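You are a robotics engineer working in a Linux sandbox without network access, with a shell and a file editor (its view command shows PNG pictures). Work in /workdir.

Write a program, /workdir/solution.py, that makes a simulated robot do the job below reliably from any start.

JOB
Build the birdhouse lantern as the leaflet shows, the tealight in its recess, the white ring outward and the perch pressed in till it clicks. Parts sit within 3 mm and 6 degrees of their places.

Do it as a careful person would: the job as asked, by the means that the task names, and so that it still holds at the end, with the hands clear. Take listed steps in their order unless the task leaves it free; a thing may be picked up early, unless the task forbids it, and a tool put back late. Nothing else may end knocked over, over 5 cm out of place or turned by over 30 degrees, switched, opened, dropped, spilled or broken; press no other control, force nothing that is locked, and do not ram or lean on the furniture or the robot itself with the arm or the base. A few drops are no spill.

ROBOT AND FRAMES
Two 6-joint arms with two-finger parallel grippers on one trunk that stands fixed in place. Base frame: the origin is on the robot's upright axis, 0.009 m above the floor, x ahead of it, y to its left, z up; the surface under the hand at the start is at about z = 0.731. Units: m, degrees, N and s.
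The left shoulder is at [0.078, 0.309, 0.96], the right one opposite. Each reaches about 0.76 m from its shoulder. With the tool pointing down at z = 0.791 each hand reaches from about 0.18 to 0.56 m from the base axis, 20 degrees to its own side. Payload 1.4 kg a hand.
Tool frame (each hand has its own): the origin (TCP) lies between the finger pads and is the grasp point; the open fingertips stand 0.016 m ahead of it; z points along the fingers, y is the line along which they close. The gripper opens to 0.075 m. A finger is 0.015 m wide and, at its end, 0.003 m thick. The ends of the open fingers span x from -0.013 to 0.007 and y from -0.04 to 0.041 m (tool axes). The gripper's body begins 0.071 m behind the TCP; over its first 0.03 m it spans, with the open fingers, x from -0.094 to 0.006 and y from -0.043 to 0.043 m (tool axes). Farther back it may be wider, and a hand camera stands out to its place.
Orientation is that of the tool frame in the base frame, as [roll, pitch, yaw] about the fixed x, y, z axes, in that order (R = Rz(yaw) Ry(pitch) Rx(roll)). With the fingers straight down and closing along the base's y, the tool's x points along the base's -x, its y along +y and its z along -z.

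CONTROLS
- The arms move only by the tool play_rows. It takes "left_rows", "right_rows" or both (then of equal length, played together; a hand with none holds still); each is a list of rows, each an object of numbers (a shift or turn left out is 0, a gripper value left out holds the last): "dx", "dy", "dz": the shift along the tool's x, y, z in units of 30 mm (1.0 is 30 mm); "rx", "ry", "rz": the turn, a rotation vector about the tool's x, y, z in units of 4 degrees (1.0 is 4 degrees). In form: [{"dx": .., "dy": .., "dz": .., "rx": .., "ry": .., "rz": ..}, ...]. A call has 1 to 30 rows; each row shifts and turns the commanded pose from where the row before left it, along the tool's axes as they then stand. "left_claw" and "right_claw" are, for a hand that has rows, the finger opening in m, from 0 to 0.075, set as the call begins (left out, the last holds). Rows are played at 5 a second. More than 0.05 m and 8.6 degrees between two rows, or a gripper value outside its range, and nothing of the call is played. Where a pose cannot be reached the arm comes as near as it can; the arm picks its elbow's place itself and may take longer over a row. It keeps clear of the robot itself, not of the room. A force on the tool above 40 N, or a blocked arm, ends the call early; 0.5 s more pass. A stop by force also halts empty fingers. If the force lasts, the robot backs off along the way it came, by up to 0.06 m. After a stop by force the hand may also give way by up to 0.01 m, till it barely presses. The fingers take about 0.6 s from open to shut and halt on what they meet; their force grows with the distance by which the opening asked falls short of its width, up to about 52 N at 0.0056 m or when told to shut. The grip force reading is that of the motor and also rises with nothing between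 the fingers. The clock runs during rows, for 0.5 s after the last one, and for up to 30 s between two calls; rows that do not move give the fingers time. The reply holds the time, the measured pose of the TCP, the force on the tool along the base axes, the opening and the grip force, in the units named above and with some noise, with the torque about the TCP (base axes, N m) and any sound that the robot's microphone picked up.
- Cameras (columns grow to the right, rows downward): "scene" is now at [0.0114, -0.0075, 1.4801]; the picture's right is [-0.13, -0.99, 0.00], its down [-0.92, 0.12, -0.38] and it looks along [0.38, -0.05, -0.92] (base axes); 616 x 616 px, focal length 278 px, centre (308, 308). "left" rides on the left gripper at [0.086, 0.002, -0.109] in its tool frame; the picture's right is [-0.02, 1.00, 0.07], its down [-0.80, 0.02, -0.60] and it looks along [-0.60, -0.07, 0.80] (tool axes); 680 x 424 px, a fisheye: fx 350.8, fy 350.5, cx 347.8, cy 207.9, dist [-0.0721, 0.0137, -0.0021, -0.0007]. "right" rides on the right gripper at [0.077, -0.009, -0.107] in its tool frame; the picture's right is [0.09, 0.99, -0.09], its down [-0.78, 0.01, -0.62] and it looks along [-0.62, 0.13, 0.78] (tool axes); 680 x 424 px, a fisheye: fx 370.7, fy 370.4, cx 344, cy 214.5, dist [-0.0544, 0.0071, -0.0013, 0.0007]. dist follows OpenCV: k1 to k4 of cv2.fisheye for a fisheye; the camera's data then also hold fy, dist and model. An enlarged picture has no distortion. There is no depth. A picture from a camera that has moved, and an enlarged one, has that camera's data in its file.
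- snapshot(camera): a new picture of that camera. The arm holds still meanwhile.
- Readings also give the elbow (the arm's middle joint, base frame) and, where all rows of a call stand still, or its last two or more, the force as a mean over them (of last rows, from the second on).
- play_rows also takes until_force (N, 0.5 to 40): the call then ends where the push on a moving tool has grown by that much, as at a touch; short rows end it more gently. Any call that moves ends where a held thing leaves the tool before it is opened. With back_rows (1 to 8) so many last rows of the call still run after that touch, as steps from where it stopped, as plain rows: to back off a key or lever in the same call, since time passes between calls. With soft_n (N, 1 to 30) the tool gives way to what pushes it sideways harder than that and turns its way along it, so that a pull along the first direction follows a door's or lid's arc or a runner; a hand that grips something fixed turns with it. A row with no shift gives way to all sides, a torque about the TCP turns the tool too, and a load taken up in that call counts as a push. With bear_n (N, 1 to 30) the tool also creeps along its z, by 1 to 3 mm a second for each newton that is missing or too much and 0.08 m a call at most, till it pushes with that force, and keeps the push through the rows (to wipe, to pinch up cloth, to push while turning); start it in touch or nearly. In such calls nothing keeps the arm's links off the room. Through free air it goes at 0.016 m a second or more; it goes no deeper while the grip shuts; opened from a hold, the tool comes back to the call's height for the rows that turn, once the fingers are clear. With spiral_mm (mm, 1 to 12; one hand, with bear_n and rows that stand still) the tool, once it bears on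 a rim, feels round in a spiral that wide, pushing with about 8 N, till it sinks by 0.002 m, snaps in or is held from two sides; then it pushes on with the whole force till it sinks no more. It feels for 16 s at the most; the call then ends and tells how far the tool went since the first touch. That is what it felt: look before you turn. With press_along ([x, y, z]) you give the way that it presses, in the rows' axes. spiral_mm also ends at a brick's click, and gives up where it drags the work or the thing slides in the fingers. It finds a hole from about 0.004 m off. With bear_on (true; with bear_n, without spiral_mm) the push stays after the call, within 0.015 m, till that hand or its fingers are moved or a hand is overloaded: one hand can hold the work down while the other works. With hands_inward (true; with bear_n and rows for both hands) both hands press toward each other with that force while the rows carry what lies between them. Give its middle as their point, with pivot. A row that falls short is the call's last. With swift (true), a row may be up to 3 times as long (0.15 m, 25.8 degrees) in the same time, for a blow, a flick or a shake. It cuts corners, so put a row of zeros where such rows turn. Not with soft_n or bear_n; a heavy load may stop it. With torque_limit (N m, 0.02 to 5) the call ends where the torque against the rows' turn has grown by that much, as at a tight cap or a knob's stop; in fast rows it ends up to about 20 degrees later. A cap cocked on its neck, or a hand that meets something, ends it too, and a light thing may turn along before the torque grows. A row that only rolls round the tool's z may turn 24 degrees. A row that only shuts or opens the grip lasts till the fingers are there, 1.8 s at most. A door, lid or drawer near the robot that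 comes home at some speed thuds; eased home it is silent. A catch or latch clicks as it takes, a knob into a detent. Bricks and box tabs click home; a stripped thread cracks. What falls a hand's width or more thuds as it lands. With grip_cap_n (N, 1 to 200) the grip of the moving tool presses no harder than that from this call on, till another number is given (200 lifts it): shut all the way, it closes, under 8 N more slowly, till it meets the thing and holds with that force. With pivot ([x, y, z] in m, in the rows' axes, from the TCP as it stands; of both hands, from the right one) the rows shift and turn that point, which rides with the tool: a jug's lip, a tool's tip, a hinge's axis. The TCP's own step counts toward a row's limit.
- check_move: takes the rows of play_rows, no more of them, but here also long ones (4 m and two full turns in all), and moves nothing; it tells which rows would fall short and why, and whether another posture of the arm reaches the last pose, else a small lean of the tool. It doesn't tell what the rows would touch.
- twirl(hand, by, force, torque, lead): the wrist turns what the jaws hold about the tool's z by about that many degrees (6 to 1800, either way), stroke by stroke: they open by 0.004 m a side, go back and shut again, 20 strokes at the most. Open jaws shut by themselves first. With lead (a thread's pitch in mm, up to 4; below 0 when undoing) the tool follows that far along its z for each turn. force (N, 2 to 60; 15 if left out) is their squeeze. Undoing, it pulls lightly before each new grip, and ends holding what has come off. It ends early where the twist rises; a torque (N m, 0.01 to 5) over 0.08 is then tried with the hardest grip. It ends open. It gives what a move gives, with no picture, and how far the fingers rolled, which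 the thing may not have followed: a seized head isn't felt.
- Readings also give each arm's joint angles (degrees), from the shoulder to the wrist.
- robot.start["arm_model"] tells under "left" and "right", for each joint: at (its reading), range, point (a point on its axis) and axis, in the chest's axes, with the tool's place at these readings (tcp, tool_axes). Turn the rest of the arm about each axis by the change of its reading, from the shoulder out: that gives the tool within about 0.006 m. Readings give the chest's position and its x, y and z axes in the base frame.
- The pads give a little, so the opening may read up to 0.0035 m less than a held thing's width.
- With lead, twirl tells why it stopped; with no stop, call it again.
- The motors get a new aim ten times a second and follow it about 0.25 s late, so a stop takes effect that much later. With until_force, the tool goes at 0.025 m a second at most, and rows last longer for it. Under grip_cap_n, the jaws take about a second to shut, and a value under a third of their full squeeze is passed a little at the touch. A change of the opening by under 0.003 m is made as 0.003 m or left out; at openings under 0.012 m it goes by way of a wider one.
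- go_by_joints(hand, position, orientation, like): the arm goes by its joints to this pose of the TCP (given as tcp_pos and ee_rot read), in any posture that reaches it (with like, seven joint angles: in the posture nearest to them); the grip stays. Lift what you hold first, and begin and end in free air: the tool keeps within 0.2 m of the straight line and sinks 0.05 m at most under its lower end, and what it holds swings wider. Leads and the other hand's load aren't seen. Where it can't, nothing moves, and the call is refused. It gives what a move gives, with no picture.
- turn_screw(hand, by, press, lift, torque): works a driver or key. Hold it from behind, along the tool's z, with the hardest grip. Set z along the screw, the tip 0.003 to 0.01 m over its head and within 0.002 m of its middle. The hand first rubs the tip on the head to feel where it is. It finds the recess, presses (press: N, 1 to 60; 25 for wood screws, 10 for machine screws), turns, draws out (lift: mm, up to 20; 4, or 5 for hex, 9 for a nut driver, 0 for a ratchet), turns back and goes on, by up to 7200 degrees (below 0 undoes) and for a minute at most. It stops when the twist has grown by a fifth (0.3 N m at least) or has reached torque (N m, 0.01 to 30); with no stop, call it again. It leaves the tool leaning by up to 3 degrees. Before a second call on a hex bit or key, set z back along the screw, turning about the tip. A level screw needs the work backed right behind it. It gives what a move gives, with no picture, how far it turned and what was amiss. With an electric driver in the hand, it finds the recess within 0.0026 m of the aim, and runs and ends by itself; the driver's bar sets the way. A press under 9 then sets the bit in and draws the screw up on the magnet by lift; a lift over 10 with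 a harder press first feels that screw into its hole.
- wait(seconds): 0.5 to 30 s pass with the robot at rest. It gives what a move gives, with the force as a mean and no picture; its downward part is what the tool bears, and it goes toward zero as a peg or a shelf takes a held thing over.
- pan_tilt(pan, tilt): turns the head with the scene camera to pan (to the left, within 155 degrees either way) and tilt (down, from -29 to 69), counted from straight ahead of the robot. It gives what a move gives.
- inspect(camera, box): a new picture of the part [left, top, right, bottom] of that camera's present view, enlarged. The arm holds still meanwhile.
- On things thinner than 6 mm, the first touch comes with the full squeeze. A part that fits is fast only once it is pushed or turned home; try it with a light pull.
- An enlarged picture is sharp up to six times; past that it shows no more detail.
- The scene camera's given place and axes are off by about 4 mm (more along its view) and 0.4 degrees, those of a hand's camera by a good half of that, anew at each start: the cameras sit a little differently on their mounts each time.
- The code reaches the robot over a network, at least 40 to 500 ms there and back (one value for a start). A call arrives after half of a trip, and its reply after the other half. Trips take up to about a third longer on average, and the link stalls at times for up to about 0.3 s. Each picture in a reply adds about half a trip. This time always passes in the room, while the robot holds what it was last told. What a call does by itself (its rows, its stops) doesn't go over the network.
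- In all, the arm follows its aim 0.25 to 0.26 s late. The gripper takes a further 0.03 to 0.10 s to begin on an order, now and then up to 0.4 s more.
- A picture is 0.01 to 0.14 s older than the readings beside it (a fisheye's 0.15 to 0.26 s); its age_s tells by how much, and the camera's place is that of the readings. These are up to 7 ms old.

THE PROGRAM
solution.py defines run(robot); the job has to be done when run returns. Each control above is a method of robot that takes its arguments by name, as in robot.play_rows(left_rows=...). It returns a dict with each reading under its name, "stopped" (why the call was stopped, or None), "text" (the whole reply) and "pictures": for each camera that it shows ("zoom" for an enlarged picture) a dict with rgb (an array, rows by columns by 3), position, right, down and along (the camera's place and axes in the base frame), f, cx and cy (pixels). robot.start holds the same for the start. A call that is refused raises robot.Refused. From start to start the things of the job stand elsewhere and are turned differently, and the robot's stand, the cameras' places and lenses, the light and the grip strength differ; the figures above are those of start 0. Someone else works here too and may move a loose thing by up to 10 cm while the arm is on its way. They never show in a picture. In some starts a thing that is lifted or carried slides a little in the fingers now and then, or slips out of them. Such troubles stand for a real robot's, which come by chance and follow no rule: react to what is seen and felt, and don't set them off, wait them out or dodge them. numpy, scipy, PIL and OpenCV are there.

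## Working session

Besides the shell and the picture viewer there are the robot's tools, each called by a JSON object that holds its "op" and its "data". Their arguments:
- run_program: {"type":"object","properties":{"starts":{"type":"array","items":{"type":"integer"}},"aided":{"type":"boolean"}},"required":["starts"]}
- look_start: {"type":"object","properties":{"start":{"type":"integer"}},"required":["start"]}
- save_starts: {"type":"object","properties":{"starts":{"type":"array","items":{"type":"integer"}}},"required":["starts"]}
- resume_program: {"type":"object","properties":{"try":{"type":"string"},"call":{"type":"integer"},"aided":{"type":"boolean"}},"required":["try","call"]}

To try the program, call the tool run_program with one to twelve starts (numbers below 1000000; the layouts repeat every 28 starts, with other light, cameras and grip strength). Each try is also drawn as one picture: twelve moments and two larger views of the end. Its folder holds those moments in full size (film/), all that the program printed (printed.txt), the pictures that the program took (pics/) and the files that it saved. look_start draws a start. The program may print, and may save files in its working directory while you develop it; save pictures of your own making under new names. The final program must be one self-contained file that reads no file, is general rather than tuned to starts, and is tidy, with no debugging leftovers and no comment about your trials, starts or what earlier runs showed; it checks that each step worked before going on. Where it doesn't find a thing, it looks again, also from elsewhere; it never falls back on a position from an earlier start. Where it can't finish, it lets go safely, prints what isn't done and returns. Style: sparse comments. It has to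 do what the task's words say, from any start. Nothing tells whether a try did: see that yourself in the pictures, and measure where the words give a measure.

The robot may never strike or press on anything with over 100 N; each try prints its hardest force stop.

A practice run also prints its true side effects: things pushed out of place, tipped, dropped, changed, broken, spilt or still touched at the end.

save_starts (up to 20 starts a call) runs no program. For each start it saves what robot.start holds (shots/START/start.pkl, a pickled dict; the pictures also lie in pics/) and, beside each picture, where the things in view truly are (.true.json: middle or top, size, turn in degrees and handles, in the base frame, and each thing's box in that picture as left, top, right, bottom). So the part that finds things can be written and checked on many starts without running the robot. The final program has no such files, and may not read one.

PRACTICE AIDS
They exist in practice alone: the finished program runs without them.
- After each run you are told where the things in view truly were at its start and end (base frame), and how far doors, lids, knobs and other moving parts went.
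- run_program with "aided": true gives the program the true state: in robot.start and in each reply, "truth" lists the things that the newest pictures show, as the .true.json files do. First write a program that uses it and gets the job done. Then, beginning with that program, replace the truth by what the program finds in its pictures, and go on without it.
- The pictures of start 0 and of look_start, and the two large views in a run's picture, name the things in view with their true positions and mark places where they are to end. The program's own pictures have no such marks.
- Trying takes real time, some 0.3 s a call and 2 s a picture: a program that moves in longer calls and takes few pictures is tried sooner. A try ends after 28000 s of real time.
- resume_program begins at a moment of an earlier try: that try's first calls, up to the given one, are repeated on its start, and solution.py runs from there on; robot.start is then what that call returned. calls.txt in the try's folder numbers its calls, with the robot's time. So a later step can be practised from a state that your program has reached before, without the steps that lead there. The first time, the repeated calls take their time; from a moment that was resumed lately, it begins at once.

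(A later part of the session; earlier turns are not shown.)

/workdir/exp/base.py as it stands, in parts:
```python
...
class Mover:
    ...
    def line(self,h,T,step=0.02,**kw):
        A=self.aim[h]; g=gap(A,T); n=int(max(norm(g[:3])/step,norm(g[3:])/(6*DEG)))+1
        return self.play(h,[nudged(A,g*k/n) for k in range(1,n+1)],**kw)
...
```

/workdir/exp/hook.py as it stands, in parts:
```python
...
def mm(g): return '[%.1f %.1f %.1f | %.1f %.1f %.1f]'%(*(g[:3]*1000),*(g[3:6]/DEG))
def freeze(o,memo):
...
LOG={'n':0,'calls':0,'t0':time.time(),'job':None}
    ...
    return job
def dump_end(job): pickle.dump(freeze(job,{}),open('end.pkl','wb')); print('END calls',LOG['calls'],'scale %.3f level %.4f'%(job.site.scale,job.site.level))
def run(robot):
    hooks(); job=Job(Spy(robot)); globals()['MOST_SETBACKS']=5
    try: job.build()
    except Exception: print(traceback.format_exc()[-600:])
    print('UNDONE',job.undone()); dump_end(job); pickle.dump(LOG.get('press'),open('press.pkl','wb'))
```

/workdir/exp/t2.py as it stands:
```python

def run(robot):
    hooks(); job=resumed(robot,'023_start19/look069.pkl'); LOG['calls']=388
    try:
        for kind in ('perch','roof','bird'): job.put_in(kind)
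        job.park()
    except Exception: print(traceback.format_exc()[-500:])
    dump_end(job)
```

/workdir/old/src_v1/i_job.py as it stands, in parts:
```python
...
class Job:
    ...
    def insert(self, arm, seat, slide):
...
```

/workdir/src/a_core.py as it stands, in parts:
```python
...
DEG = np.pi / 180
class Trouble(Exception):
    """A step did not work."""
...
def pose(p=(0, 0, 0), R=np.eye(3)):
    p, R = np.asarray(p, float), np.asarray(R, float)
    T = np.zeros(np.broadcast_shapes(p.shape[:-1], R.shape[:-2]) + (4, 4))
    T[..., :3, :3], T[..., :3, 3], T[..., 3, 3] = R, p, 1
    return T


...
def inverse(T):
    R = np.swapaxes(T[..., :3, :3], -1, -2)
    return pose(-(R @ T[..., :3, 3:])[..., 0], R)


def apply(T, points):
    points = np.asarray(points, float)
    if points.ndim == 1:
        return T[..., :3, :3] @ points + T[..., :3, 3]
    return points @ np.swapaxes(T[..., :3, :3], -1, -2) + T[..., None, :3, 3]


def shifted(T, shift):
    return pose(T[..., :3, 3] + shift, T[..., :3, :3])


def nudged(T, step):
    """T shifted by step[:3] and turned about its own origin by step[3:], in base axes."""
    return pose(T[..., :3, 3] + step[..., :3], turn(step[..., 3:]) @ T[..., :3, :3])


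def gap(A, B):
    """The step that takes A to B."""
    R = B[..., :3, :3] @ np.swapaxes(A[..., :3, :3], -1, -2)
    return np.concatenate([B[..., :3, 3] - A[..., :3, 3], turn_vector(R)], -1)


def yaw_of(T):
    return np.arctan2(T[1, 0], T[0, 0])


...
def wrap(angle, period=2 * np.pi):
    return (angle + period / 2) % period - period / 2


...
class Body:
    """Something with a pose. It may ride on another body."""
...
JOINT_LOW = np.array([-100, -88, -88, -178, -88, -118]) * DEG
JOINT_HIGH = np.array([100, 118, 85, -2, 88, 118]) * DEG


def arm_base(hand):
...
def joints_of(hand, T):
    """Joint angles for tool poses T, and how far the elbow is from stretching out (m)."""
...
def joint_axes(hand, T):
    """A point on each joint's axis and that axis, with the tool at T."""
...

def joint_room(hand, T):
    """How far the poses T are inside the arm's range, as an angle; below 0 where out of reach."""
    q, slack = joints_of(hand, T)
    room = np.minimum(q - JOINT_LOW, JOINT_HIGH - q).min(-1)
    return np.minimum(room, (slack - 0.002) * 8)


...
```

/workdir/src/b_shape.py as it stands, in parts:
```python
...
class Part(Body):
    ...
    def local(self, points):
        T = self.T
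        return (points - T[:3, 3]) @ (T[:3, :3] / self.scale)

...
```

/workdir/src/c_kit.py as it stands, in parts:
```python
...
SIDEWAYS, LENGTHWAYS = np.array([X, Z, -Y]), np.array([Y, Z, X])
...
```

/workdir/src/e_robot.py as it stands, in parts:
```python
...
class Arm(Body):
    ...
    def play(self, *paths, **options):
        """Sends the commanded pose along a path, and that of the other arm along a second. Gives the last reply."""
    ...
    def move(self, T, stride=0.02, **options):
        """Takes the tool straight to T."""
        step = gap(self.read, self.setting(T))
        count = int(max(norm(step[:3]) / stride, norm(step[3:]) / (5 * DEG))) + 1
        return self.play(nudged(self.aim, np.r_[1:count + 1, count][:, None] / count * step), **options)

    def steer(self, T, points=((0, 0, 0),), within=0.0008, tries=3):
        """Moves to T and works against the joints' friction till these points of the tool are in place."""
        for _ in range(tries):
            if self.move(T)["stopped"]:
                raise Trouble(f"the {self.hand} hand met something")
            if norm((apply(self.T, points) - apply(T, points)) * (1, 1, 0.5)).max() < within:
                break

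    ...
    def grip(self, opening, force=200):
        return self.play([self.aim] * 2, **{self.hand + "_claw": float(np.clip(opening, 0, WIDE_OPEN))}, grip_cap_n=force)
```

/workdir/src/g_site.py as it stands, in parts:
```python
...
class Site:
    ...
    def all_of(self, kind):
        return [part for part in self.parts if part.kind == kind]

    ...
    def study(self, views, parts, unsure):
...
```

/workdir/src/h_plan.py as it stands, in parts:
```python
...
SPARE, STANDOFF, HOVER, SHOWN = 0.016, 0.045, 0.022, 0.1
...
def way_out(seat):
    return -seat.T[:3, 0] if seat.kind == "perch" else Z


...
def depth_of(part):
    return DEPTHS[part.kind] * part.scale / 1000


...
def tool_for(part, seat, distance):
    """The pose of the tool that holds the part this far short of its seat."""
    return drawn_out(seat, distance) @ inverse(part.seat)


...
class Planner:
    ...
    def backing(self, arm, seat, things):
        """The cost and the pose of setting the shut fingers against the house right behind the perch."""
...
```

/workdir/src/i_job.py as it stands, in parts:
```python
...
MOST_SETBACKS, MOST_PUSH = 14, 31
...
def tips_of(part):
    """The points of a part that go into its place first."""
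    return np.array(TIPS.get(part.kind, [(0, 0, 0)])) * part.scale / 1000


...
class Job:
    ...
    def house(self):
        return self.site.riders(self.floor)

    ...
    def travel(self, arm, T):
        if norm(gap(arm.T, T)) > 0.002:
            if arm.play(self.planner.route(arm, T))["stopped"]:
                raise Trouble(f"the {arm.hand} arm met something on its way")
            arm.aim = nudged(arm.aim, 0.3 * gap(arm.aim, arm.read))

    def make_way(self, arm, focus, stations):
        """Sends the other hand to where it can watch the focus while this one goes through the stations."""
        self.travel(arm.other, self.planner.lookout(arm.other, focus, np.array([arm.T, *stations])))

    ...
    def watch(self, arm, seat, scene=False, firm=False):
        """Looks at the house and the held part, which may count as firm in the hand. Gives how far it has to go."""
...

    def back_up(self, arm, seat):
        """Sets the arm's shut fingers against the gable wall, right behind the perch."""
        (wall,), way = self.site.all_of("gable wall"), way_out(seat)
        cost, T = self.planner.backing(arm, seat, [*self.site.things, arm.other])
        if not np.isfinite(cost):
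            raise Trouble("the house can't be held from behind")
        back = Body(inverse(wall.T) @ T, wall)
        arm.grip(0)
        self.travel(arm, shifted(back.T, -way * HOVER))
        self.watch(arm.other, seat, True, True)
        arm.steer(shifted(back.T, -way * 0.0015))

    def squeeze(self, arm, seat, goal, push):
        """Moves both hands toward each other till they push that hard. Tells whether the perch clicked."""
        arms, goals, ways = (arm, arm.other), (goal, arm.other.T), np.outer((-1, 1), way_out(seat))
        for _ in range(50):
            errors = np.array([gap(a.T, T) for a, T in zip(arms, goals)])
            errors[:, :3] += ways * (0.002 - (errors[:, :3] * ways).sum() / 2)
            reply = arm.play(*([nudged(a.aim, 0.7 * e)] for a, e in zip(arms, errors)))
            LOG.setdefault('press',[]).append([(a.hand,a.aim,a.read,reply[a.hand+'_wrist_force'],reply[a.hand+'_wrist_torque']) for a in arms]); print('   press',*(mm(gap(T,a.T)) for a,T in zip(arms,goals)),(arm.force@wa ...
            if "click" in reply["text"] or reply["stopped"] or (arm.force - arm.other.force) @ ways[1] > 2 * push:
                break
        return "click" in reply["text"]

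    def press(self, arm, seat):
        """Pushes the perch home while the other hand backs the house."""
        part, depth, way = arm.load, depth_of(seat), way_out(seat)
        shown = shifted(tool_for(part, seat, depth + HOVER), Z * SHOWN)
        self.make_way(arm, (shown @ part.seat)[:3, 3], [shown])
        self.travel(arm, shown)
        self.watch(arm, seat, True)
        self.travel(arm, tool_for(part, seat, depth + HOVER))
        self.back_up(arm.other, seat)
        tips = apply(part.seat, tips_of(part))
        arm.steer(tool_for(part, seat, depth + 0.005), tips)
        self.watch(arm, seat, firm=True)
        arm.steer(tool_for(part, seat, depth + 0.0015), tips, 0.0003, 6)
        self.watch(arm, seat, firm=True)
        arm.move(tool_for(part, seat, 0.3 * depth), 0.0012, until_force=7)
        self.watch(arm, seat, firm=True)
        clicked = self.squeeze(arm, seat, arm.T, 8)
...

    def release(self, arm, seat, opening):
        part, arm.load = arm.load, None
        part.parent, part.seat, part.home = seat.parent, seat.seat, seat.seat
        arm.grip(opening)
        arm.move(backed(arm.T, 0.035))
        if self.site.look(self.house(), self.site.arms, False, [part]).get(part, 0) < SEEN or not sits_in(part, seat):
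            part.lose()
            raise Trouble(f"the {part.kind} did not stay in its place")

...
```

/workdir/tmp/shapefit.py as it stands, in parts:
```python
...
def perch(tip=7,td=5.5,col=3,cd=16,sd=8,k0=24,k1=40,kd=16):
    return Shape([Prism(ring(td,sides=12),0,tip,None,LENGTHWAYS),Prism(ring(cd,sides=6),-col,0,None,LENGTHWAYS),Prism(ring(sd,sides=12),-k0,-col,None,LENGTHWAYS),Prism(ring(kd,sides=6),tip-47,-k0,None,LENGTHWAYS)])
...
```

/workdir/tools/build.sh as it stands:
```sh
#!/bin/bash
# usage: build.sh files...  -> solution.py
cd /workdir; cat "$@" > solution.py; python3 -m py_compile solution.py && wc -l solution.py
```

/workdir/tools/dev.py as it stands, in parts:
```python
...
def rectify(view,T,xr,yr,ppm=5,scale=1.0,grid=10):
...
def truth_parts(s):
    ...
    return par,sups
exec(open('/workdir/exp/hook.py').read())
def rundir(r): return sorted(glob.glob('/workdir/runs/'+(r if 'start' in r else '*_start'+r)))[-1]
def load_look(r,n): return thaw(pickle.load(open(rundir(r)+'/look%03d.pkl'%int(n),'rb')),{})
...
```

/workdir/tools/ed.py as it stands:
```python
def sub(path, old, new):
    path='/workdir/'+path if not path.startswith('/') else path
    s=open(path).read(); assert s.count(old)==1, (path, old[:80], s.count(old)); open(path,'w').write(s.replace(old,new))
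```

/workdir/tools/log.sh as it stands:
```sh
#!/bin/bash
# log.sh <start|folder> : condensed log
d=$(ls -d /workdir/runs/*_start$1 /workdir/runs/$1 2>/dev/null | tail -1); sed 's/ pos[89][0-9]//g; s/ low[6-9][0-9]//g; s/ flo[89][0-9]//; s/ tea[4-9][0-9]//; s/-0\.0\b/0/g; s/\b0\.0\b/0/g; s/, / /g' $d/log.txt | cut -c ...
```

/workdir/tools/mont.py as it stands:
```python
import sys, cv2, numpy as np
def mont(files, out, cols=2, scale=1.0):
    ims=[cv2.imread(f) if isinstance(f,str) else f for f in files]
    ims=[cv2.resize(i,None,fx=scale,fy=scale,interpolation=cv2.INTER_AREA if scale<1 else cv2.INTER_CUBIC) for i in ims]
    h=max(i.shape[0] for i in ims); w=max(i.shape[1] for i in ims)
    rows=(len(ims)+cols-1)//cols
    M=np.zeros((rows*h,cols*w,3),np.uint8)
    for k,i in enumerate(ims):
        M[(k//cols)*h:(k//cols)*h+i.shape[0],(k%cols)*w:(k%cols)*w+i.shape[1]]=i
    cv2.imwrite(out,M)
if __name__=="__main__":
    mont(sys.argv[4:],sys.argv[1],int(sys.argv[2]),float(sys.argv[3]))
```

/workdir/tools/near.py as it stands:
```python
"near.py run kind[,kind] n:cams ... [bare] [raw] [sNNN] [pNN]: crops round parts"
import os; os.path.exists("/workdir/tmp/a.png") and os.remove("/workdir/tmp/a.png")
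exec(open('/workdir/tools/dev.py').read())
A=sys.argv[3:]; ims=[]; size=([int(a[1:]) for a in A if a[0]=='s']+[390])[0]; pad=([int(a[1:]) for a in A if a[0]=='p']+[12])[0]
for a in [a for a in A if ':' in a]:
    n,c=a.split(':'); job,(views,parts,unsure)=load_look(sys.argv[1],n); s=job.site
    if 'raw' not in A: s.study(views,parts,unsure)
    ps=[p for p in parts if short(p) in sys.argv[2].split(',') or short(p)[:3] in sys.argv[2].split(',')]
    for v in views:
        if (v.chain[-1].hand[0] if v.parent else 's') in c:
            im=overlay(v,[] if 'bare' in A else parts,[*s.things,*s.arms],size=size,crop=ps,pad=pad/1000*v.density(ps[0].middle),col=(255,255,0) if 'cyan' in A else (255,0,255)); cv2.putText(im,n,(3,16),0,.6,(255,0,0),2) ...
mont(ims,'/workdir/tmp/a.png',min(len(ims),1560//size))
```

View /workdir/tmp/a.png

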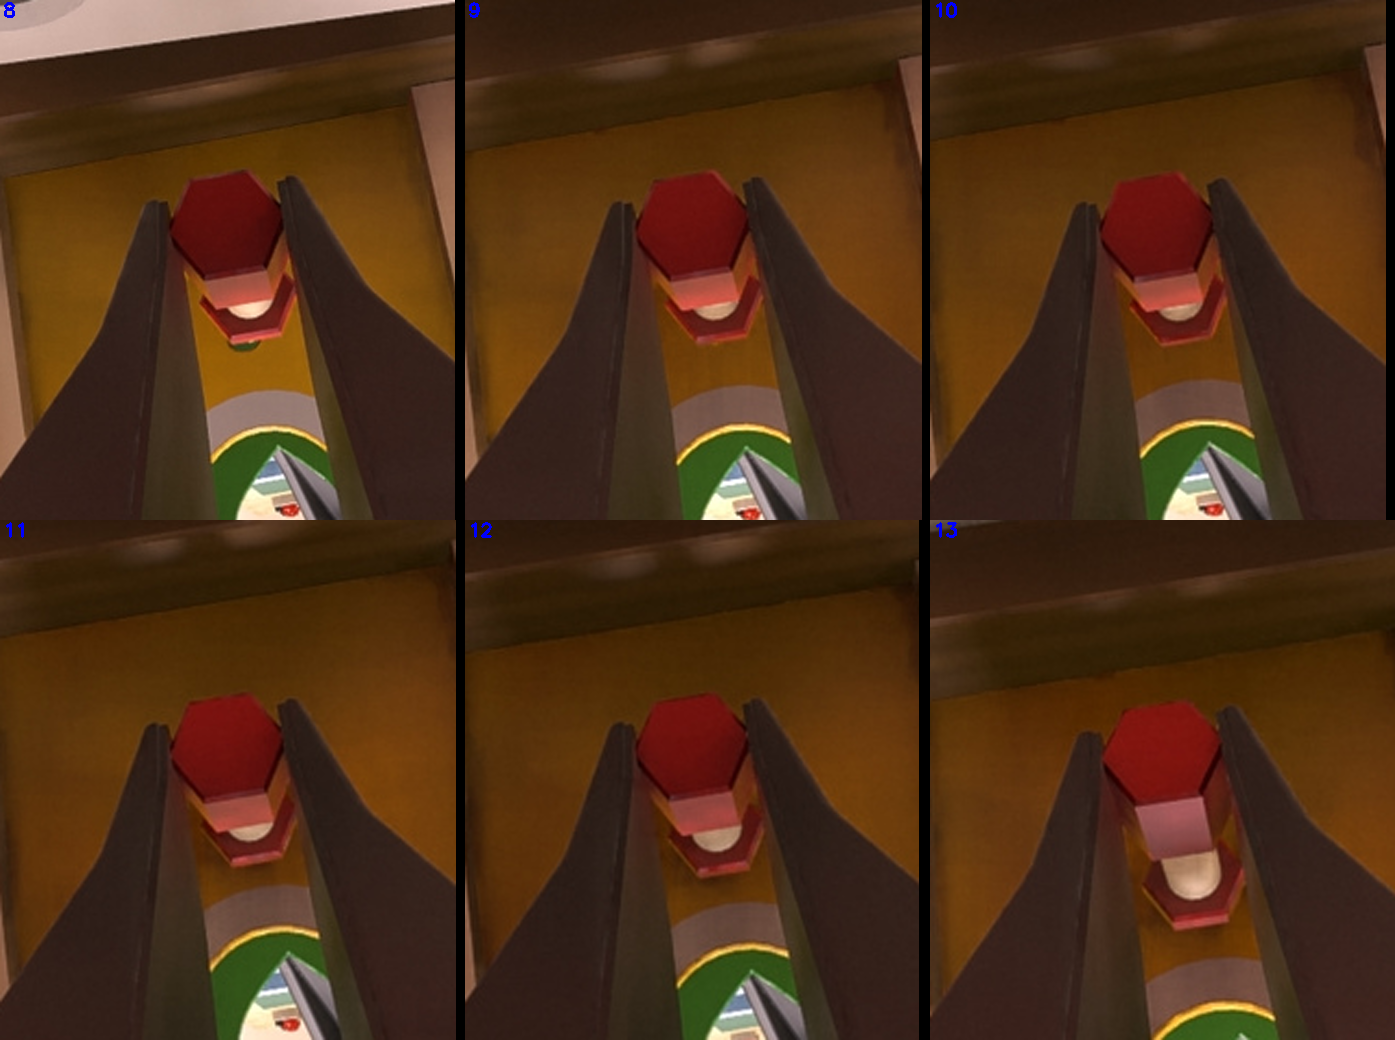

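```bash
cd /workdir && cat > tmp/c.py <<'EOF'
exec(open('/workdir/tools/dev.py').read())
D=pickle.load(open(rundir(sys.argv[1])+'/press.pkl','rb'))
for k in (0,1):
    dq=[];tau=[];tau0=[]
    for row in D:
        h,aim,read,F,M=row[k]; P,A=joint_axes(h,read)
        dq.append(joints_of(h,aim)[0]-joints_of(h,read)[0]); J=np.c_[np.cross(A,read[:3,3]-P),A]; tau.append(-J@np.r_[F,M])
    dq=np.array(dq)[:-1];tau=np.array(tau)[:-1]
    print(h,len(dq),'dq',(dq[-1]/DEG).round(1),'tau',tau[-1].round(2))
    for j in range(6):
        c=np.polyfit(dq[:,j],tau[:,j],1); print('  K%d %.1f off %.2f res %.2f'%(j+1,*c,np.std(np.polyval(c,dq[:,j])-tau[:,j])))
EOF
python tmp/c.py 027_start19
```

```text
left 26 dq [ -0.9   0.6  -0.2 -10.1  -5.2  -0.5] tau [-5.64  3.41 -3.23 -3.01 -1.21 -0.08]
  K1 261.0 off -0.52 res 0.58
  K2 326.5 off 0.83 res 0.99
  K3 -102.6 off -1.22 res 0.93
  K4 10.1 off -0.42 res 0.47
  K5 10.7 off -0.10 res 0.16
  K6 5.1 off -0.04 res 0.08
right 26 dq [ 1.3 -0.3 -0.5 -6.8  4.9 -3. ] tau [ 6.51 -2.85 -4.65 -1.5   1.09 -0.57]
  K1 330.1 off -0.62 res 0.58
  K2 226.8 off -1.10 res 0.54
  K3 87.6 off -1.61 res 1.24
  K4 10.3 off -0.17 res 0.25
  K5 14.7 off -0.15 res 0.32
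  K6 10.1 off -0.00 res 0.09
```

```bash
cd /workdir && python - <<'EOF'
import sys; sys.path.insert(0,'tools')
from ed import sub
sub('src/a_core.py','''JOINT_HIGH = np.array([100, 118, 85, -2, 88, 118]) * DEG
''','''JOINT_HIGH = np.array([100, 118, 85, -2, 88, 118]) * DEG
JOINT_STIFFNESS = np.array([280, 280, 200, 12, 12, 10])
''')
sub('src/a_core.py','''def joint_room(hand, T):''','''def lead_for(hand, T, force):
    """The step by which the command has to lead the tool at T for it to push with that force."""
    points, axes = joint_axes(hand, T)
    moves = np.c_[np.cross(axes, T[:3, 3] - points), axes]
    return (moves[:, :3] @ force / JOINT_STIFFNESS) @ moves


def joint_room(hand, T):''')
s=open('src/i_job.py').read()
a=s.index('    def back_up(self'); b=s.index('    def release(')
s=s[:a]+'''    def back_up(self, arm, seat):
        """Sets the arm's shut fingers against the gable wall, right behind the perch. Gives their place on it."""
        (wall,), way = self.site.all_of("gable wall"), way_out(seat)
        cost, T = self.planner.backing(arm, seat, [*self.site.things, arm.other])
        if not np.isfinite(cost):
            raise Trouble("the house can't be held from behind")
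        back = Body(inverse(wall.T) @ T, wall)
        arm.grip(0)
        self.travel(arm, shifted(back.T, -way * HOVER))
        self.watch(arm.other, seat, True, True)
        arm.steer(shifted(back.T, -way * 0.0015))
        return back

    def squeeze(self, arm, seat, back):
        """Lets both hands push harder and harder along the perch's line. Tells whether it clicked."""
        arms, ways = (arm, arm.other), np.outer((-1, 1), way_out(seat))
        for step in range(30):
            if step % 3 == 2:
                self.watch(arm, seat, firm=True)
            errors = np.array([gap(arm.T, tool_for(arm.load, seat, 0)), gap(arm.other.T, back.T)])
            errors[:, :3] -= ways * (errors[:, :3] * ways).sum() / 2
            reply = arm.play(*([nudged(a.aim, 0.7 * error + lead_for(a.hand, a.read, 1.8 * way))]
                               for a, error, way in zip(arms, errors, ways)))
            LOG.setdefault('press',[]).append([(a.hand,a.aim,a.read,reply[a.hand+'_wrist_force'],reply[a.hand+'_wrist_torque']) for a in arms]); print('   press',*(mm(-e) for e in errors),(arm.force@ways[1]).round(),(arm.other.force@ways[0]).round(),arm.force[2].round())
            if "click" in reply["text"] or reply["stopped"] or (arm.force - arm.other.force) @ ways[1] > 2 * MOST_PUSH:
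                break
        return "click" in reply["text"]

    def press(self, arm, seat):
        """Pushes the perch home while the other hand backs the house."""
        part, depth, way = arm.load, depth_of(seat), way_out(seat)
        shown = shifted(tool_for(part, seat, depth + HOVER), Z * SHOWN)
        self.make_way(arm, (shown @ part.seat)[:3, 3], [shown])
        self.travel(arm, shown)
        self.watch(arm, seat, True)
        self.travel(arm, tool_for(part, seat, depth + HOVER))
        back = self.back_up(arm.other, seat)
        tips = apply(part.seat, tips_of(part))
        arm.steer(tool_for(part, seat, depth + 0.005), tips)
        self.watch(arm, seat, firm=True)
        arm.steer(tool_for(part, seat, depth + 0.0015), tips, 0.0003, 6)
        self.watch(arm, seat, firm=True)
        arm.steer(tool_for(part, seat, depth + 0.0015), tips, 0.0003, 6)
        arm.move(tool_for(part, seat, 0.3 * depth), 0.0012, until_force=7)
        self.watch(arm, seat, firm=True)
        try:
            clicked = self.squeeze(arm, seat, back)
        finally:
            arm.play(*(nudged(a.aim, np.linspace(0.1, 1, 10)[:, None] * gap(a.aim, a.read)) for a in (arm, arm.other)))
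            arm.other.move(shifted(arm.other.T, -way * HOVER))
        if self.watch(arm, seat) > (0.002 if clicked else -1):
            raise Trouble("the perch did not click")

'''+s[b:]
open('src/i_job.py','w').write(s)
sub('exp/hook.py',"def dump_end(job): pickle.dump(freeze(job,{}),open('end.pkl','wb'));","def dump_end(job): pickle.dump(LOG.get('press'),open('press.pkl','wb')); pickle.dump(freeze(job,{}),open('end.pkl','wb'));")
sub('exp/hook.py',"dump_end(job); pickle.dump(LOG.get('press'),open('press.pkl','wb'))","dump_end(job)")
sub('exp/hook.py',"def run(robot):","def oops():\n    import sys; e=sys.exc_info()[1]; print('TROUBLE',e) if isinstance(e,Trouble) else print(traceback.format_exc()[-500:])\ndef run(robot):")
sub('exp/hook.py',"except Exception: print(traceback.format_exc()[-600:])","except Exception: oops()")
sub('exp/t2.py',"except Exception: print(traceback.format_exc()[-500:])","except Exception: oops()")
EOF
tools/build.sh src/*.py exp/hook.py exp/t2.py
```

```text
1960 solution.py
```

{"op": "resume_program", "data": {"try": "023_start19", "call": 388}}

```text
start 19: the program ran to its end; ended at 718 s after 87 calls; force stops 0; side effects: bh perch is still touched; picture: runs/033_start19/film.png
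truly, at the start (base frame, m): birdhouse floor middle [0.273, 0.034, 0.742], turned -177.0 degrees; corner post middle [0.419, 0.256, 0.783], turned -89.0 degrees; corner post middle [0.483, 0.248, 0.783], turned -1.0 degrees; corner post middle [0.411, 0.197, 0.783], turned 178.0 degrees; corner post middle [0.476, 0.189, 0.783], turned 173.0 degrees; entrance wall middle [0.556, -0.139, 0.8], turned -103.0 degrees; low wall middle [0.494, -0.125, 0.778], turned 77.0 degrees; low wall middle [0.47, -0.233, 0.778], turned 77.0 degrees; gable wall middle [0.531, -0.247, 0.8], turned -103.0 degrees; roof middle [0.262, 0.232, 0.771], turned 88.0 degrees; wooden bird middle [0.4, -0.235, 0.758], turned 10.0 degrees; battery tealight middle [0.447, -0.017, 0.752], turned 122.0 degrees; perch middle [0.386, -0.095, 0.741], turned -98.0 degrees; napkin holder middle [0.366, -0.484, 0.748], turned -85.0 degrees; post rack middle [0.441, 0.174, 0.742], turned -97.0 degrees; warp roller middle [0.296, 0.398, 0.749], turned -17.0 degrees
truly, at the end (base frame, m): birdhouse floor middle [0.279, 0.034, 0.742], turned -177.0 degrees; corner post middle [0.232, -0.01, 0.783], turned -174.0 degrees; corner post middle [0.327, 0.078, 0.783], turned 4.0 degrees; corner post middle [0.228, 0.073, 0.783], turned 90.0 degrees; corner post middle [0.331, -0.005, 0.783], turned -89.0 degrees; entrance wall middle [0.278, 0.075, 0.811], turned -177.0 degrees; low wall middle [0.329, 0.037, 0.789], turned 93.0 degrees; low wall middle [0.23, 0.032, 0.789], turned 94.0 degrees; gable wall middle [0.282, -0.006, 0.811], turned -177.0 degrees; roof middle [0.262, 0.232, 0.771], turned 88.0 degrees; wooden bird middle [0.4, -0.235, 0.758], turned 10.0 degrees; battery tealight middle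 [0.279, 0.035, 0.763], turned -52.0 degrees; post rack middle [0.441, 0.174, 0.742], turned -97.0 degrees; wall rack middle [0.514, -0.186, 0.743], turned -103.0 degrees; warp roller middle [0.296, 0.398, 0.749], turned -17.0 degrees; spring comb middle [0.441, 0.387, 0.75], turned 30.0 degrees
```

```bash
cd /workdir && tools/log.sh 19
```

```text
PLAN c388 t4 cpu3 perch 9.2 right [[-9.0 0 0] [-31.0 0 0]] pitch -10 40 skew 0 slide 0 [ 0. -2.]
 L1 c392 sr per93 r[-0.7 -1.5 1.4 | -0.3 0.2 0.1] per[0.4 -0.1 -0.1 | 0 0 0.1]
 L2 c394 r per92 r[1.1 -1.3 0.5 | -0.2 -0.2 0]
  grip c396 14.1 mm 56.5 N
  grip c398 14.1 mm 56.5 N
 L3 c399 r per*94 per*[-1.5 0.1 1.9 | 0 -0.4 -0.3]
 L4 c405 lr per*89 l[1.8 -0.7 1.3 | -0.3 -0.5 0] r[-1.1 0.1 -1.1 | -0.1 0.1 0.2] per*[-0.2 -0.1 0.1 | 0.2 -0.3 0]
 L5 c408 lr per*88
  grip c410 14.3 mm 55.6 N
 L6 c413 l per*83 per*[-1.0 0 -0.5 | 0.2 0.2 0.4]
 L7 c418 slr gab92 ent96 per*90 l[1.5 -2.3 0.6 | 0 -0.6 -0.3] r[1.1 -0.7 2.8 | 0.6 -0.1 -0.8] per*[-0.6 -0.2 0.2 | 0.3 -0.2 0]
   miss [-2.2 102.6 18.2] [0.8 -0.3 -0.2] [-2 1 -1]
  grip c420 0 mm 42.0 N
 L8 c424 slr gab90 ent90 per*91 l[2.7 -0.5 0.3 | 0.4 -0.4 0.2] r[1.3 -3.8 -0.5 | -0.9 0.5 -0.5]
   miss [-2.1 1.6 20.5] [0 -0.1 -0.7] [0 1 1]
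 L9 c431 lr gab82 ent94 pos78 per*92 r[0.5 -1.6 0 | -0.3 0.2 -0.2]
   miss [0.1 -1.2 5.7] [-0.5 0.2 0.2] [-1 0 1]
 L10 c439 lr gab80 ent85 pos77 per*94
   miss [0.2 -0.3 1.6] [0.2 -0.4 0.1] [2 1 -1]
 L11 c445 lr gab80 ent92 pos79 per*95
   miss [-0.1 0 -4.1] [0 0.3 0] [1 1 2]
   press [-0.2 -0.1 0 | 0 0 0.3] [1.1 0 0.2 | -0.7 0 0.1] 1.0 1.0 1.0
   press [0.6 0 1.3 | -0.3 -0.1 0] [1.6 0 0.4 | -0.1 -0.2 -0.1] 4.0 1.0 0
 L12 c449 lr gab78 ent92 per*88
   miss [0.4 0.6 -5.6] [0.7 0.1 -0.1] [-1 0 4]
   press [-0.5 -0.3 0.1 | -0.7 -0.1 0.1] [0.7 -0.2 -0.1 | 0.4 -0.1 -0.1] 4.0 4.0 0
   press [1.1 -0.3 0.6 | -0.6 0 0.1] [0.8 -0.3 0.1 | 0.4 0 0] 8.0 4.0 1.0
   press [0.7 -0.9 0.6 | -0.6 -0.2 -0.1] [-0.5 -1.0 0.5 | 0.2 0.2 0.2] 10.0 6.0 0
 L13 c454 lr gab78 ent94 pos70 per*92
   miss [0.3 0.1 -5.8] [0.2 0 0] [2 0 10]
   press [-0.3 -0.4 -0.1 | -0.2 0 0] [-0.8 -0.4 0.2 | -0.1 0.2 0.7] 11.0 10.0 3.0
  !c456 heard: snap
   press [-0.1 -0.2 -0.3 | -0.1 0.4 0] [0.1 -0.2 -1.7 | -0.5 0.1 0] 14.0 11.0 4.0
   press [0.2 -0.5 -0.1 | -0.7 0.1 0] [0.2 -0.5 -0.6 | -0.3 -0.1 0] 16.0 13.0 8.0
 L14 c459 lr gab80 ent91 pos79 per*82
   miss [0.1 -0.3 -6.5] [-0.1 0.4 0.3] [7 8 16]
   press [-0.3 -0.9 -0.2 | 0.1 0.3 0.4] [0.4 -0.8 -0.5 | 0 -0.2 0.1] 17.0 16.0 8.0
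   press [0 -0.6 -0.5 | -0.2 0.3 0.3] [0.7 -0.6 -0.8 | 0.2 -0.4 0] 19.0 17.0 10.0
   press [0 -0.5 -0.7 | -0.3 0.4 0.2] [0.7 -0.5 -0.1 | 0.2 -0.3 0] 23.0 19.0 9.0
 L15 c464 lr gab81 ent86 pos79 per*76
   miss [0.1 -1.4 -6.3] [-0.3 0.2 0.7] [7 9 23]
   press [-0.1 -0.6 -1.1 | 0.3 0.8 0.2] [0.9 -0.6 0 | 0 0.1 -0.2] 24.0 21.0 12.0
   press [0.2 -0.7 -1.3 | -0.2 0.7 0.3] [0.4 -0.6 -0.2 | 0 0.1 -0.1] 26.0 25.0 16.0
   press [-0.3 -1.0 -1.2 | -0.2 0.5 0.1] [0.5 -0.9 -1.1 | -0.4 0.1 0.1] 29.0 28.0 12.0
 L16 c469 lr gab81 ent86 pos71 per*77
   miss [0.5 -1.6 -7.2] [0.1 0.3 0.5] [10 12 29]
   press [-0.6 -1.1 -1.6 | -0.1 0.5 0.3] [-0.1 -1.1 -1.3 | -0.4 0.5 -0.4] 28.0 29.0 14.0
   press [0.1 -1.8 -2.2 | -0.5 0.6 0.1] [1.0 -1.8 -1.2 | -0.2 0 -0.3] 30.0 33.0 7.0
 L17 c475 lr gab81 ent80 pos66 per*91 l[-0.1 -4.7 1.8 | -1.0 -0.3 -0.9] r[-1.3 2.8 0.2 | 0.4 -0.7 0.4] flo[2.3 0.4 -0.1 | 0 0 0.5] per*[0.1 0.4 -3.0 | -0.4 -1.6 -0.1]
   miss [0.1 -0.2 -7.1] [1.4 -0.4 -0.1] [1 5 3]
TROUBLE the perch did not click
END calls 475 scale 0.985 level 0.7330
```

```bash
cd /workdir && python - <<'EOF'
import sys; sys.path.insert(0,'tools')
from ed import sub
sub('src/i_job.py','''            if "click" in reply["text"] or reply["stopped"] or (arm.force - arm.other.force) @ ways[1] > 2 * MOST_PUSH:
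                break
        return "click" in reply["text"]''','''            if "click" in reply["text"] or "snap" in reply["text"]:
                return True
            if reply["stopped"] or (arm.force - arm.other.force) @ ways[1] > 2 * MOST_PUSH:
                break
        return False''')
EOF
tools/build.sh src/*.py exp/hook.py exp/t2.py
```

```text
1962 solution.py
```

{"op": "resume_program", "data": {"try": "023_start19", "call": 388}}

```text
start 19: the program ran to its end; ended at 887 s after 191 calls; force stops 0; side effects: none; picture: runs/034_start19/film.png
truly, at the start (base frame, m): birdhouse floor middle [0.273, 0.034, 0.742], turned -177.0 degrees; corner post middle [0.419, 0.256, 0.783], turned -89.0 degrees; corner post middle [0.483, 0.248, 0.783], turned -1.0 degrees; corner post middle [0.411, 0.197, 0.783], turned 178.0 degrees; corner post middle [0.476, 0.189, 0.783], turned 173.0 degrees; entrance wall middle [0.556, -0.139, 0.8], turned -103.0 degrees; low wall middle [0.494, -0.125, 0.778], turned 77.0 degrees; low wall middle [0.47, -0.233, 0.778], turned 77.0 degrees; gable wall middle [0.531, -0.247, 0.8], turned -103.0 degrees; roof middle [0.262, 0.232, 0.771], turned 88.0 degrees; wooden bird middle [0.4, -0.235, 0.758], turned 10.0 degrees; battery tealight middle [0.447, -0.017, 0.752], turned 122.0 degrees; perch middle [0.386, -0.095, 0.741], turned -98.0 degrees; napkin holder middle [0.366, -0.484, 0.748], turned -85.0 degrees; post rack middle [0.441, 0.174, 0.742], turned -97.0 degrees; warp roller middle [0.296, 0.398, 0.749], turned -17.0 degrees
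truly, at the end (base frame, m): birdhouse floor middle [0.274, 0.033, 0.742], turned -177.0 degrees; corner post middle [0.227, -0.011, 0.783], turned -175.0 degrees; corner post middle [0.322, 0.078, 0.783], turned 4.0 degrees; corner post middle [0.223, 0.072, 0.783], turned 92.0 degrees; entrance wall middle [0.273, 0.075, 0.811], turned -177.0 degrees; low wall middle [0.225, 0.03, 0.789], turned 94.0 degrees; gable wall middle [0.277, -0.008, 0.811], turned -177.0 degrees; roof middle [0.275, 0.034, 0.856], turned 3.0 degrees; wooden bird middle [0.28, 0.034, 0.906], turned -177.0 degrees; perch middle [0.272, 0.093, 0.789], turned 2.0 degrees; warp roller middle [0.202, 0.441, 0.749], turned 13.0 degrees; warp roller middle [0.296, 0.398, 0.749], turned -17.0 degrees; spring comb middle [0.377, 0.43, 0.75], turned 5.0 degrees; loom base middle [0.336, 0.676, 0.759], turned -91.0 degrees; napkin holder middle [0.366, -0.484, 0.748], turned -85.0 degrees
```

```bash
cd /workdir && tools/log.sh 19 | grep -v "press" | tail -n +17
```

```text
   miss [0.5 -0.4 4.3] [-0.2 0.2 0] [-1 0 0]
 L10 c438 lr gab81 ent82 pos73 per*91
   miss [-0.5 -0.1 1.9] [0 0.3 -0.2] [1 0 -1]
 L11 c446 lr gab79 ent92 pos75 per*91
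   miss [0.1 0.3 -4.2] [-0.2 0.2 0] [2 1 2]
 L12 c450 lr gab75 ent86 per*81
   miss [-0.1 0.5 -5.8] [1.2 -0.2 -0.1] [2 0 5]
 L13 c455 lr gab82 ent85 per*83
   miss [0.6 0 -5.5] [0.1 -0.3 -0.1] [0 0 8]
  !c458 heard: snap
 L14 c462 lr gab83 ent82 pos79 per*91 l[-0.2 -1.7 0.8 | -0.4 0 -0.2] r[0.3 1.5 0 | 0.2 -0.5 0.2] per*[-0.4 0.1 0.2 | -0.2 -0.2 -0.1]
   miss [0.5 -0.2 -6.7] [-0.1 0.1 0] [0 0 1]
 L15 c466 lr gab82 ent93 per91 per[0 -0.3 -0.2 | 0.5 0.4 -0.6]
PLAN c466 t184 cpu10 roof 0.6 left [[0 0 66.0]] pitch -10 -10 skew 0 slide 0 [0. 0.]
 L16 c471 sl roo97 l[0.3 -1.1 -3.9 | -0.2 -0.2 -0.2] roo[-2.0 -1.9 0 | 0 0 0.1]
 L17 c473 l roo92
  grip c477 15.1 mm 55.9 N
  grip c479 15.1 mm 55.7 N
 L18 c480 l roo*87 roo*[2.5 0 -0.9 | 0.2 0.2 0]
 L19 c484 slr gab86 ent97 low7 pos77 per81 tea3 roo*91 l[-1.5 2.8 -0.4 | 1.0 -0.1 0.1] roo*[-0.2 -0.5 0.3 | 0.1 0 0]
   miss [-1.6 1.2 19.0] [-2.5 1.2 19.9] [0.6 -0.2 0.7] [1 -2 0]
 L20 c490 slr gab82 ent84 low36 pos62 per87 tea2 roo*90 roo*[-0.1 0.4 -0.2 | 0 0 0]
   miss [-0.1 -1.6 4.4] [0.4 -1.6 4.3] [-0.1 0 -0.3] [-1 2 -2]
 L21 c499 lr gab77 ent50 low33 pos64 per79 roo*88 roo*[-0.3 -0.3 -0.3 | 0 -0.1 -0.1]
   miss [-0.6 0.5 -7.0] [-1.0 0.5 -7.0] [0 0 0.2] [0 -1 -1]
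 L22 c502 lr gab70 ent72 per82 roo*89 roo*[0 0.5 0.2 | 0 0 0]
   miss [0.1 1.2 -13.0] [-0.2 1.2 -12.5] [0.4 -0.3 0.2] [-1 0 2]
 L23 c506 lr roo90 gab72 ent74 per73 l[-0.1 0.1 -1.7 | 0.5 0.1 -1.6] roo[-1.3 1.1 -0.1 | 1.6 -0.1 -1.6]
PLAN c506 t250 cpu13 bird 1.5 right [[3.0 0 29.0]] pitch -10 -10 skew 0 slide 0 [0. 0.]
 L24 c511 sr bir73 bir[0.5 -0.2 -0.1 | 0 0 -1.1]
 L25 c513 r bir76
  grip c517 12.2 mm 55.6 N
  grip c519 12.2 mm 55.9 N
 L26 c520 r bir*79 bir*[2.1 -0.3 -2.4 | -0.3 -2.2 0.3]
 L27 c524 slr roo96 gab86 ent95 pos79 per88 bir*65 l[1.4 -1.7 3.6 | -0.1 0 0.1] r[1.0 -0.8 -2.7 | -0.5 -0.4 -0.2] roo[1.7 0.9 0.9 | -1.7 0.1 1.5] bir*[-3.0 0.2 5.5 | -0.2
   miss [4.6 2.5 10.6] [-1.0 3.2 -1.9] [1 -1 -2]
  !c526 right hand out of reach : row 1 (row 1: joint 6 at its end (1 is at the shoulder); short by 0.005 m and 2.0 degrees)
 L28 c530 slr roo94 gab85 ent94 per87 bir*61 bir*[-0.2 0 -0.3 | -0.2 0.4 0.2]
   miss [1.2 -2.2 6.4] [0 0.9 -0.8] [2 3 -2]
  !c531 right hand out of reach : row 1 (row 1: joint 6 at its end (1 is at the shoulder); short by 0.007 m and 2.0 degrees)
  !c532 right hand out of reach : row 1 (row 1: joint 6 at its end (1 is at the shoulder); short by 0.004 m and 1.0 degrees)
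  !c533 right hand out of reach : row 1 (row 1: joint 6 at its end (1 is at the shoulder); short by 0.004 m and 1.0 degrees)
  !c534 right hand out of reach : row 1 (row 1: joint 6 at its end (1 is at the shoulder); short by 0.003 m and 1.0 degrees)
  !c535 right hand out of reach : row 1 (row 1: joint 6 at its end (1 is at the shoulder); short by 0.003 m and 1.0 degrees)
  !c536 right hand out of reach : row 1 (row 1: joint 6 at its end (1 is at the shoulder); short by 0.003 m and 1.0 degrees)
  !c537 stopped in row 4 (right hand): the force on the tool changed by as much as was asked; the commanded pose now lies on the row's line as far along as the tool got
 L29 c539 lr roo88 gab87 ent93 per90 bir*65 bir*[0 -0.1 0.4 | 0 -1.5 -0.4]
   miss [3.2 -1.1 1.1] [0.3 -1.3 -0.5] [-1 -2 3]
  !c541 right hand out of reach : row 1 (row 1: joint 6 at its end (1 is at the shoulder); short by 0.005 m and 1.0 degrees)
 L30 c545 slr roo92 gab87 ent94 pos79 per88 bir*62 bir*[4.2 -0.1 0.2 | 0 2.1 -0.3]
   miss [-3.8 0.1 5.3] [-0.1 2.0 0.1] [-2 -3 0]
  !c550 right hand out of reach : row 1 (row 1: joint 6 at its end (1 is at the shoulder); short by 0.003 m and 1.0 degrees)
  !c552 stopped in row 5 (right hand): the force on the tool changed by as much as was asked; the commanded pose now lies on the row's line as far along as the tool got
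 L31 c554 lr roo90 gab86 ent98 per90 bir*58 bir*[1.8 0.4 0 | -0.2 2.3 -0.2]
   miss [-1.0 -0.7 1.8] [0 2.6 0.2] [0 1 -1]
  !c555 right hand out of reach : row 1 (row 1: joint 6 at its end (1 is at the shoulder); short by 0.003 m and 2.0 degrees)
  !c557 right hand out of reach : row 1 (row 1: joint 6 at its end (1 is at the shoulder); short by 0.004 m and 1.0 degrees)
 L32 c560 slr roo93 gab87 ent93 pos76 per88 bir*66 bir*[-5.9 -0.2 -0.7 | -0.1 -3.4 0]
   miss [7.0 -1.7 5.5] [0.3 -3.1 -0.5] [2 3 -1]
 L33 c569 lr roo87 gab86 ent91 per86 bir*66 bir*[-0.5 0.4 0.4 | -0.3 -1.6 -0.3]
   miss [0.7 0.4 -6.4] [0.7 -1.6 0] [0 1 0]
 L34 c572 lr roo89 gab86 ent93 per88 bir*71 bir*[-1.2 0.1 -0.7 | -0.2 -1.9 -0.2]
   miss [1.2 0.1 -9.7] [0.5 -2.3 0.4] [0 0 2]
 L35 c576 lr roo89 gab86 ent94 bir75 per89 bir[-0.9 -0.9 0 | -0.9 2.0 -1.0]
END calls 579 scale 0.985 level 0.7330
```

```bash
cd /workdir && mkdir -p old/src_v2 && cp src/*.py old/src_v2/; python tools/near.py 034_start19 bir 25:r 26:r 28:slr 30:l 32:l 35:l s390 p10 2>&1 | tail -3; python - <<'EOF'
import cv2
im=cv2.imread('/workdir/runs/034_start19/film.png'); cv2.imwrite('/workdir/tmp/b.png',im[520:])
EOF
```

```text
(no output)
```

View /workdir/tmp/b.png

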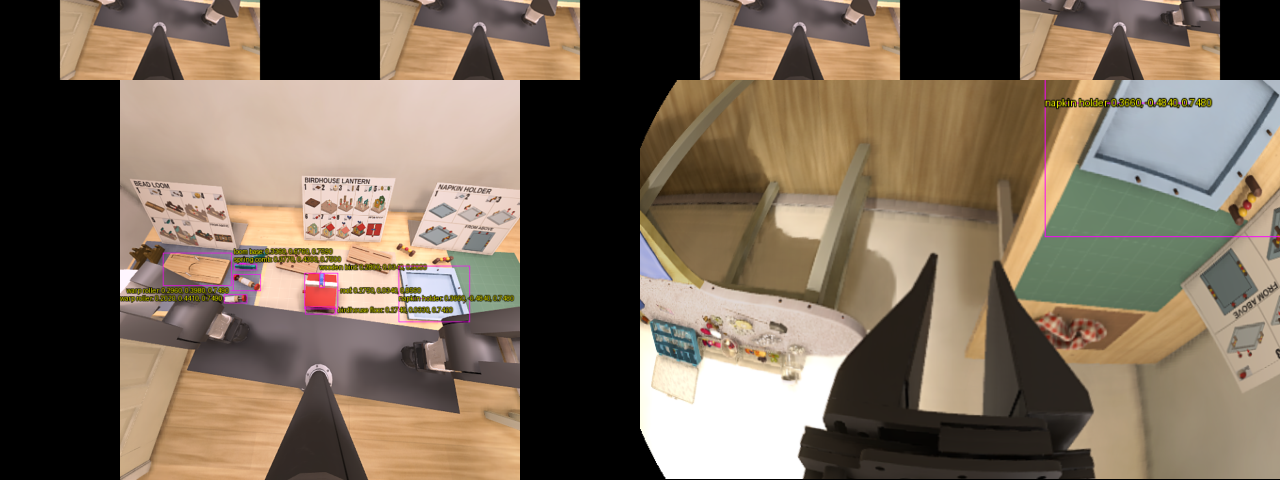

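View /workdir/tmp/a.png

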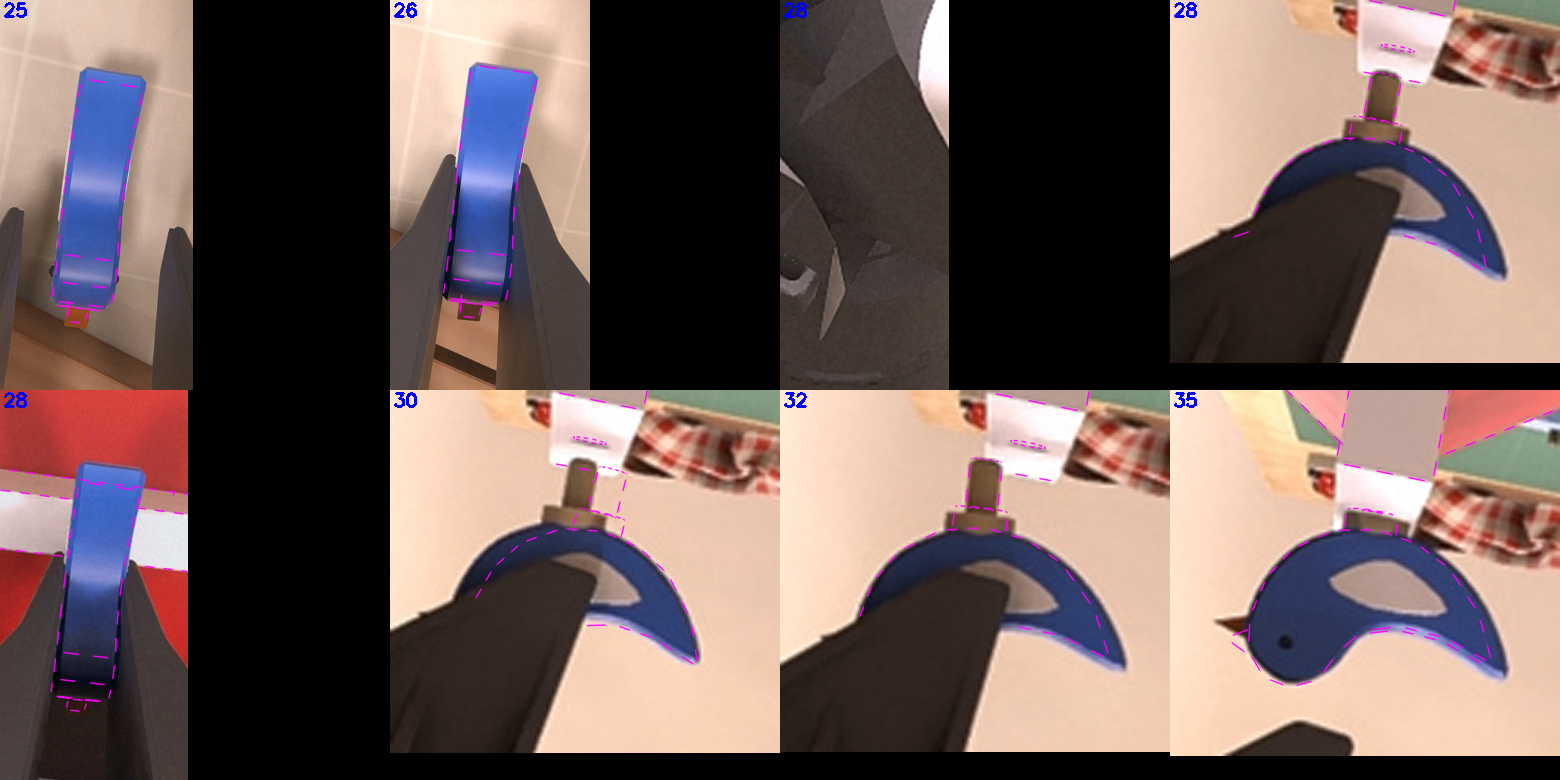

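```bash
cd /workdir && cat > tmp/c.py <<'EOF'
exec(open('/workdir/tools/dev.py').read())
job,(views,parts,unsure)=load_look('034_start19',35); s=job.site; s.study(views,parts,unsure)
b=s.all_of('bird')[0]; print(mm(gap(b.home,b.seat))); b.seat=b.home; v=views[0]; print(b.local(v.origin))
side=np.sign(b.local(v.origin)[1])
ims=[rectify(v,b.T@pose([0,side*y*b.scale,0],SIDEWAYS.T),(-36,32),(4,54),11,b.scale,5) for y in (0.005,0)]
mont(ims,'/workdir/tmp/a.png',2)
T=json.load(open('/workdir/shots/19/pics/000_scene.true.json'))['things']
for t in T:
    if t['name'] in('wooden bird','roof','battery tealight','perch'): print(t['name'],np.array(t['size'])/0.985*1000,t['centre'],t['yaw'])
P,sc,z0=truth_parts(19); print(sc)
for s_ in range(0,28,3):
    P,sc,z0=truth_parts(s_); r=P['post rack']; print((r.local(P['bird'].origin)*1000).round(1),round(wrap(yaw_of(P['bird'].T)-yaw_of(r.T))/DEG),end='; ')
EOF
python tmp/c.py
```

```text
[-0.8 -0.7 -0.1 | -0.5 1.9 -0.7]
[ 0.0022 -0.3905  0.0561]
roof [152.2843 125.8883  75.1269] [0.262, 0.232, 0.771] 88.0
wooden bird [50.7614 13.198  48.731 ] [0.4, -0.235, 0.758] 10.0
battery tealight [37.5635 37.5635 36.5482] [0.447, -0.017, 0.752] 122.0
perch [16.2437 14.2132 46.7005] [0.386, -0.095, 0.741] -98.0
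0.9858706467661691
[125.4  73.9   0. ] -24; [ -19.5 -143.3    0. ] 5; [ 158.7 -242.1    0. ] 122; [ 53.2 302.2   0. ] -80; [-36.1 291.6   0. ] 94; [ -53.6 -247.4    0. ] -12; [146.1 244.4   0. ] -75; [ 237.7 -231.8    0. ] 179; [ 161.7 -313.5    0. ] -55; [-171.    30.1    0. ] 18; 
```

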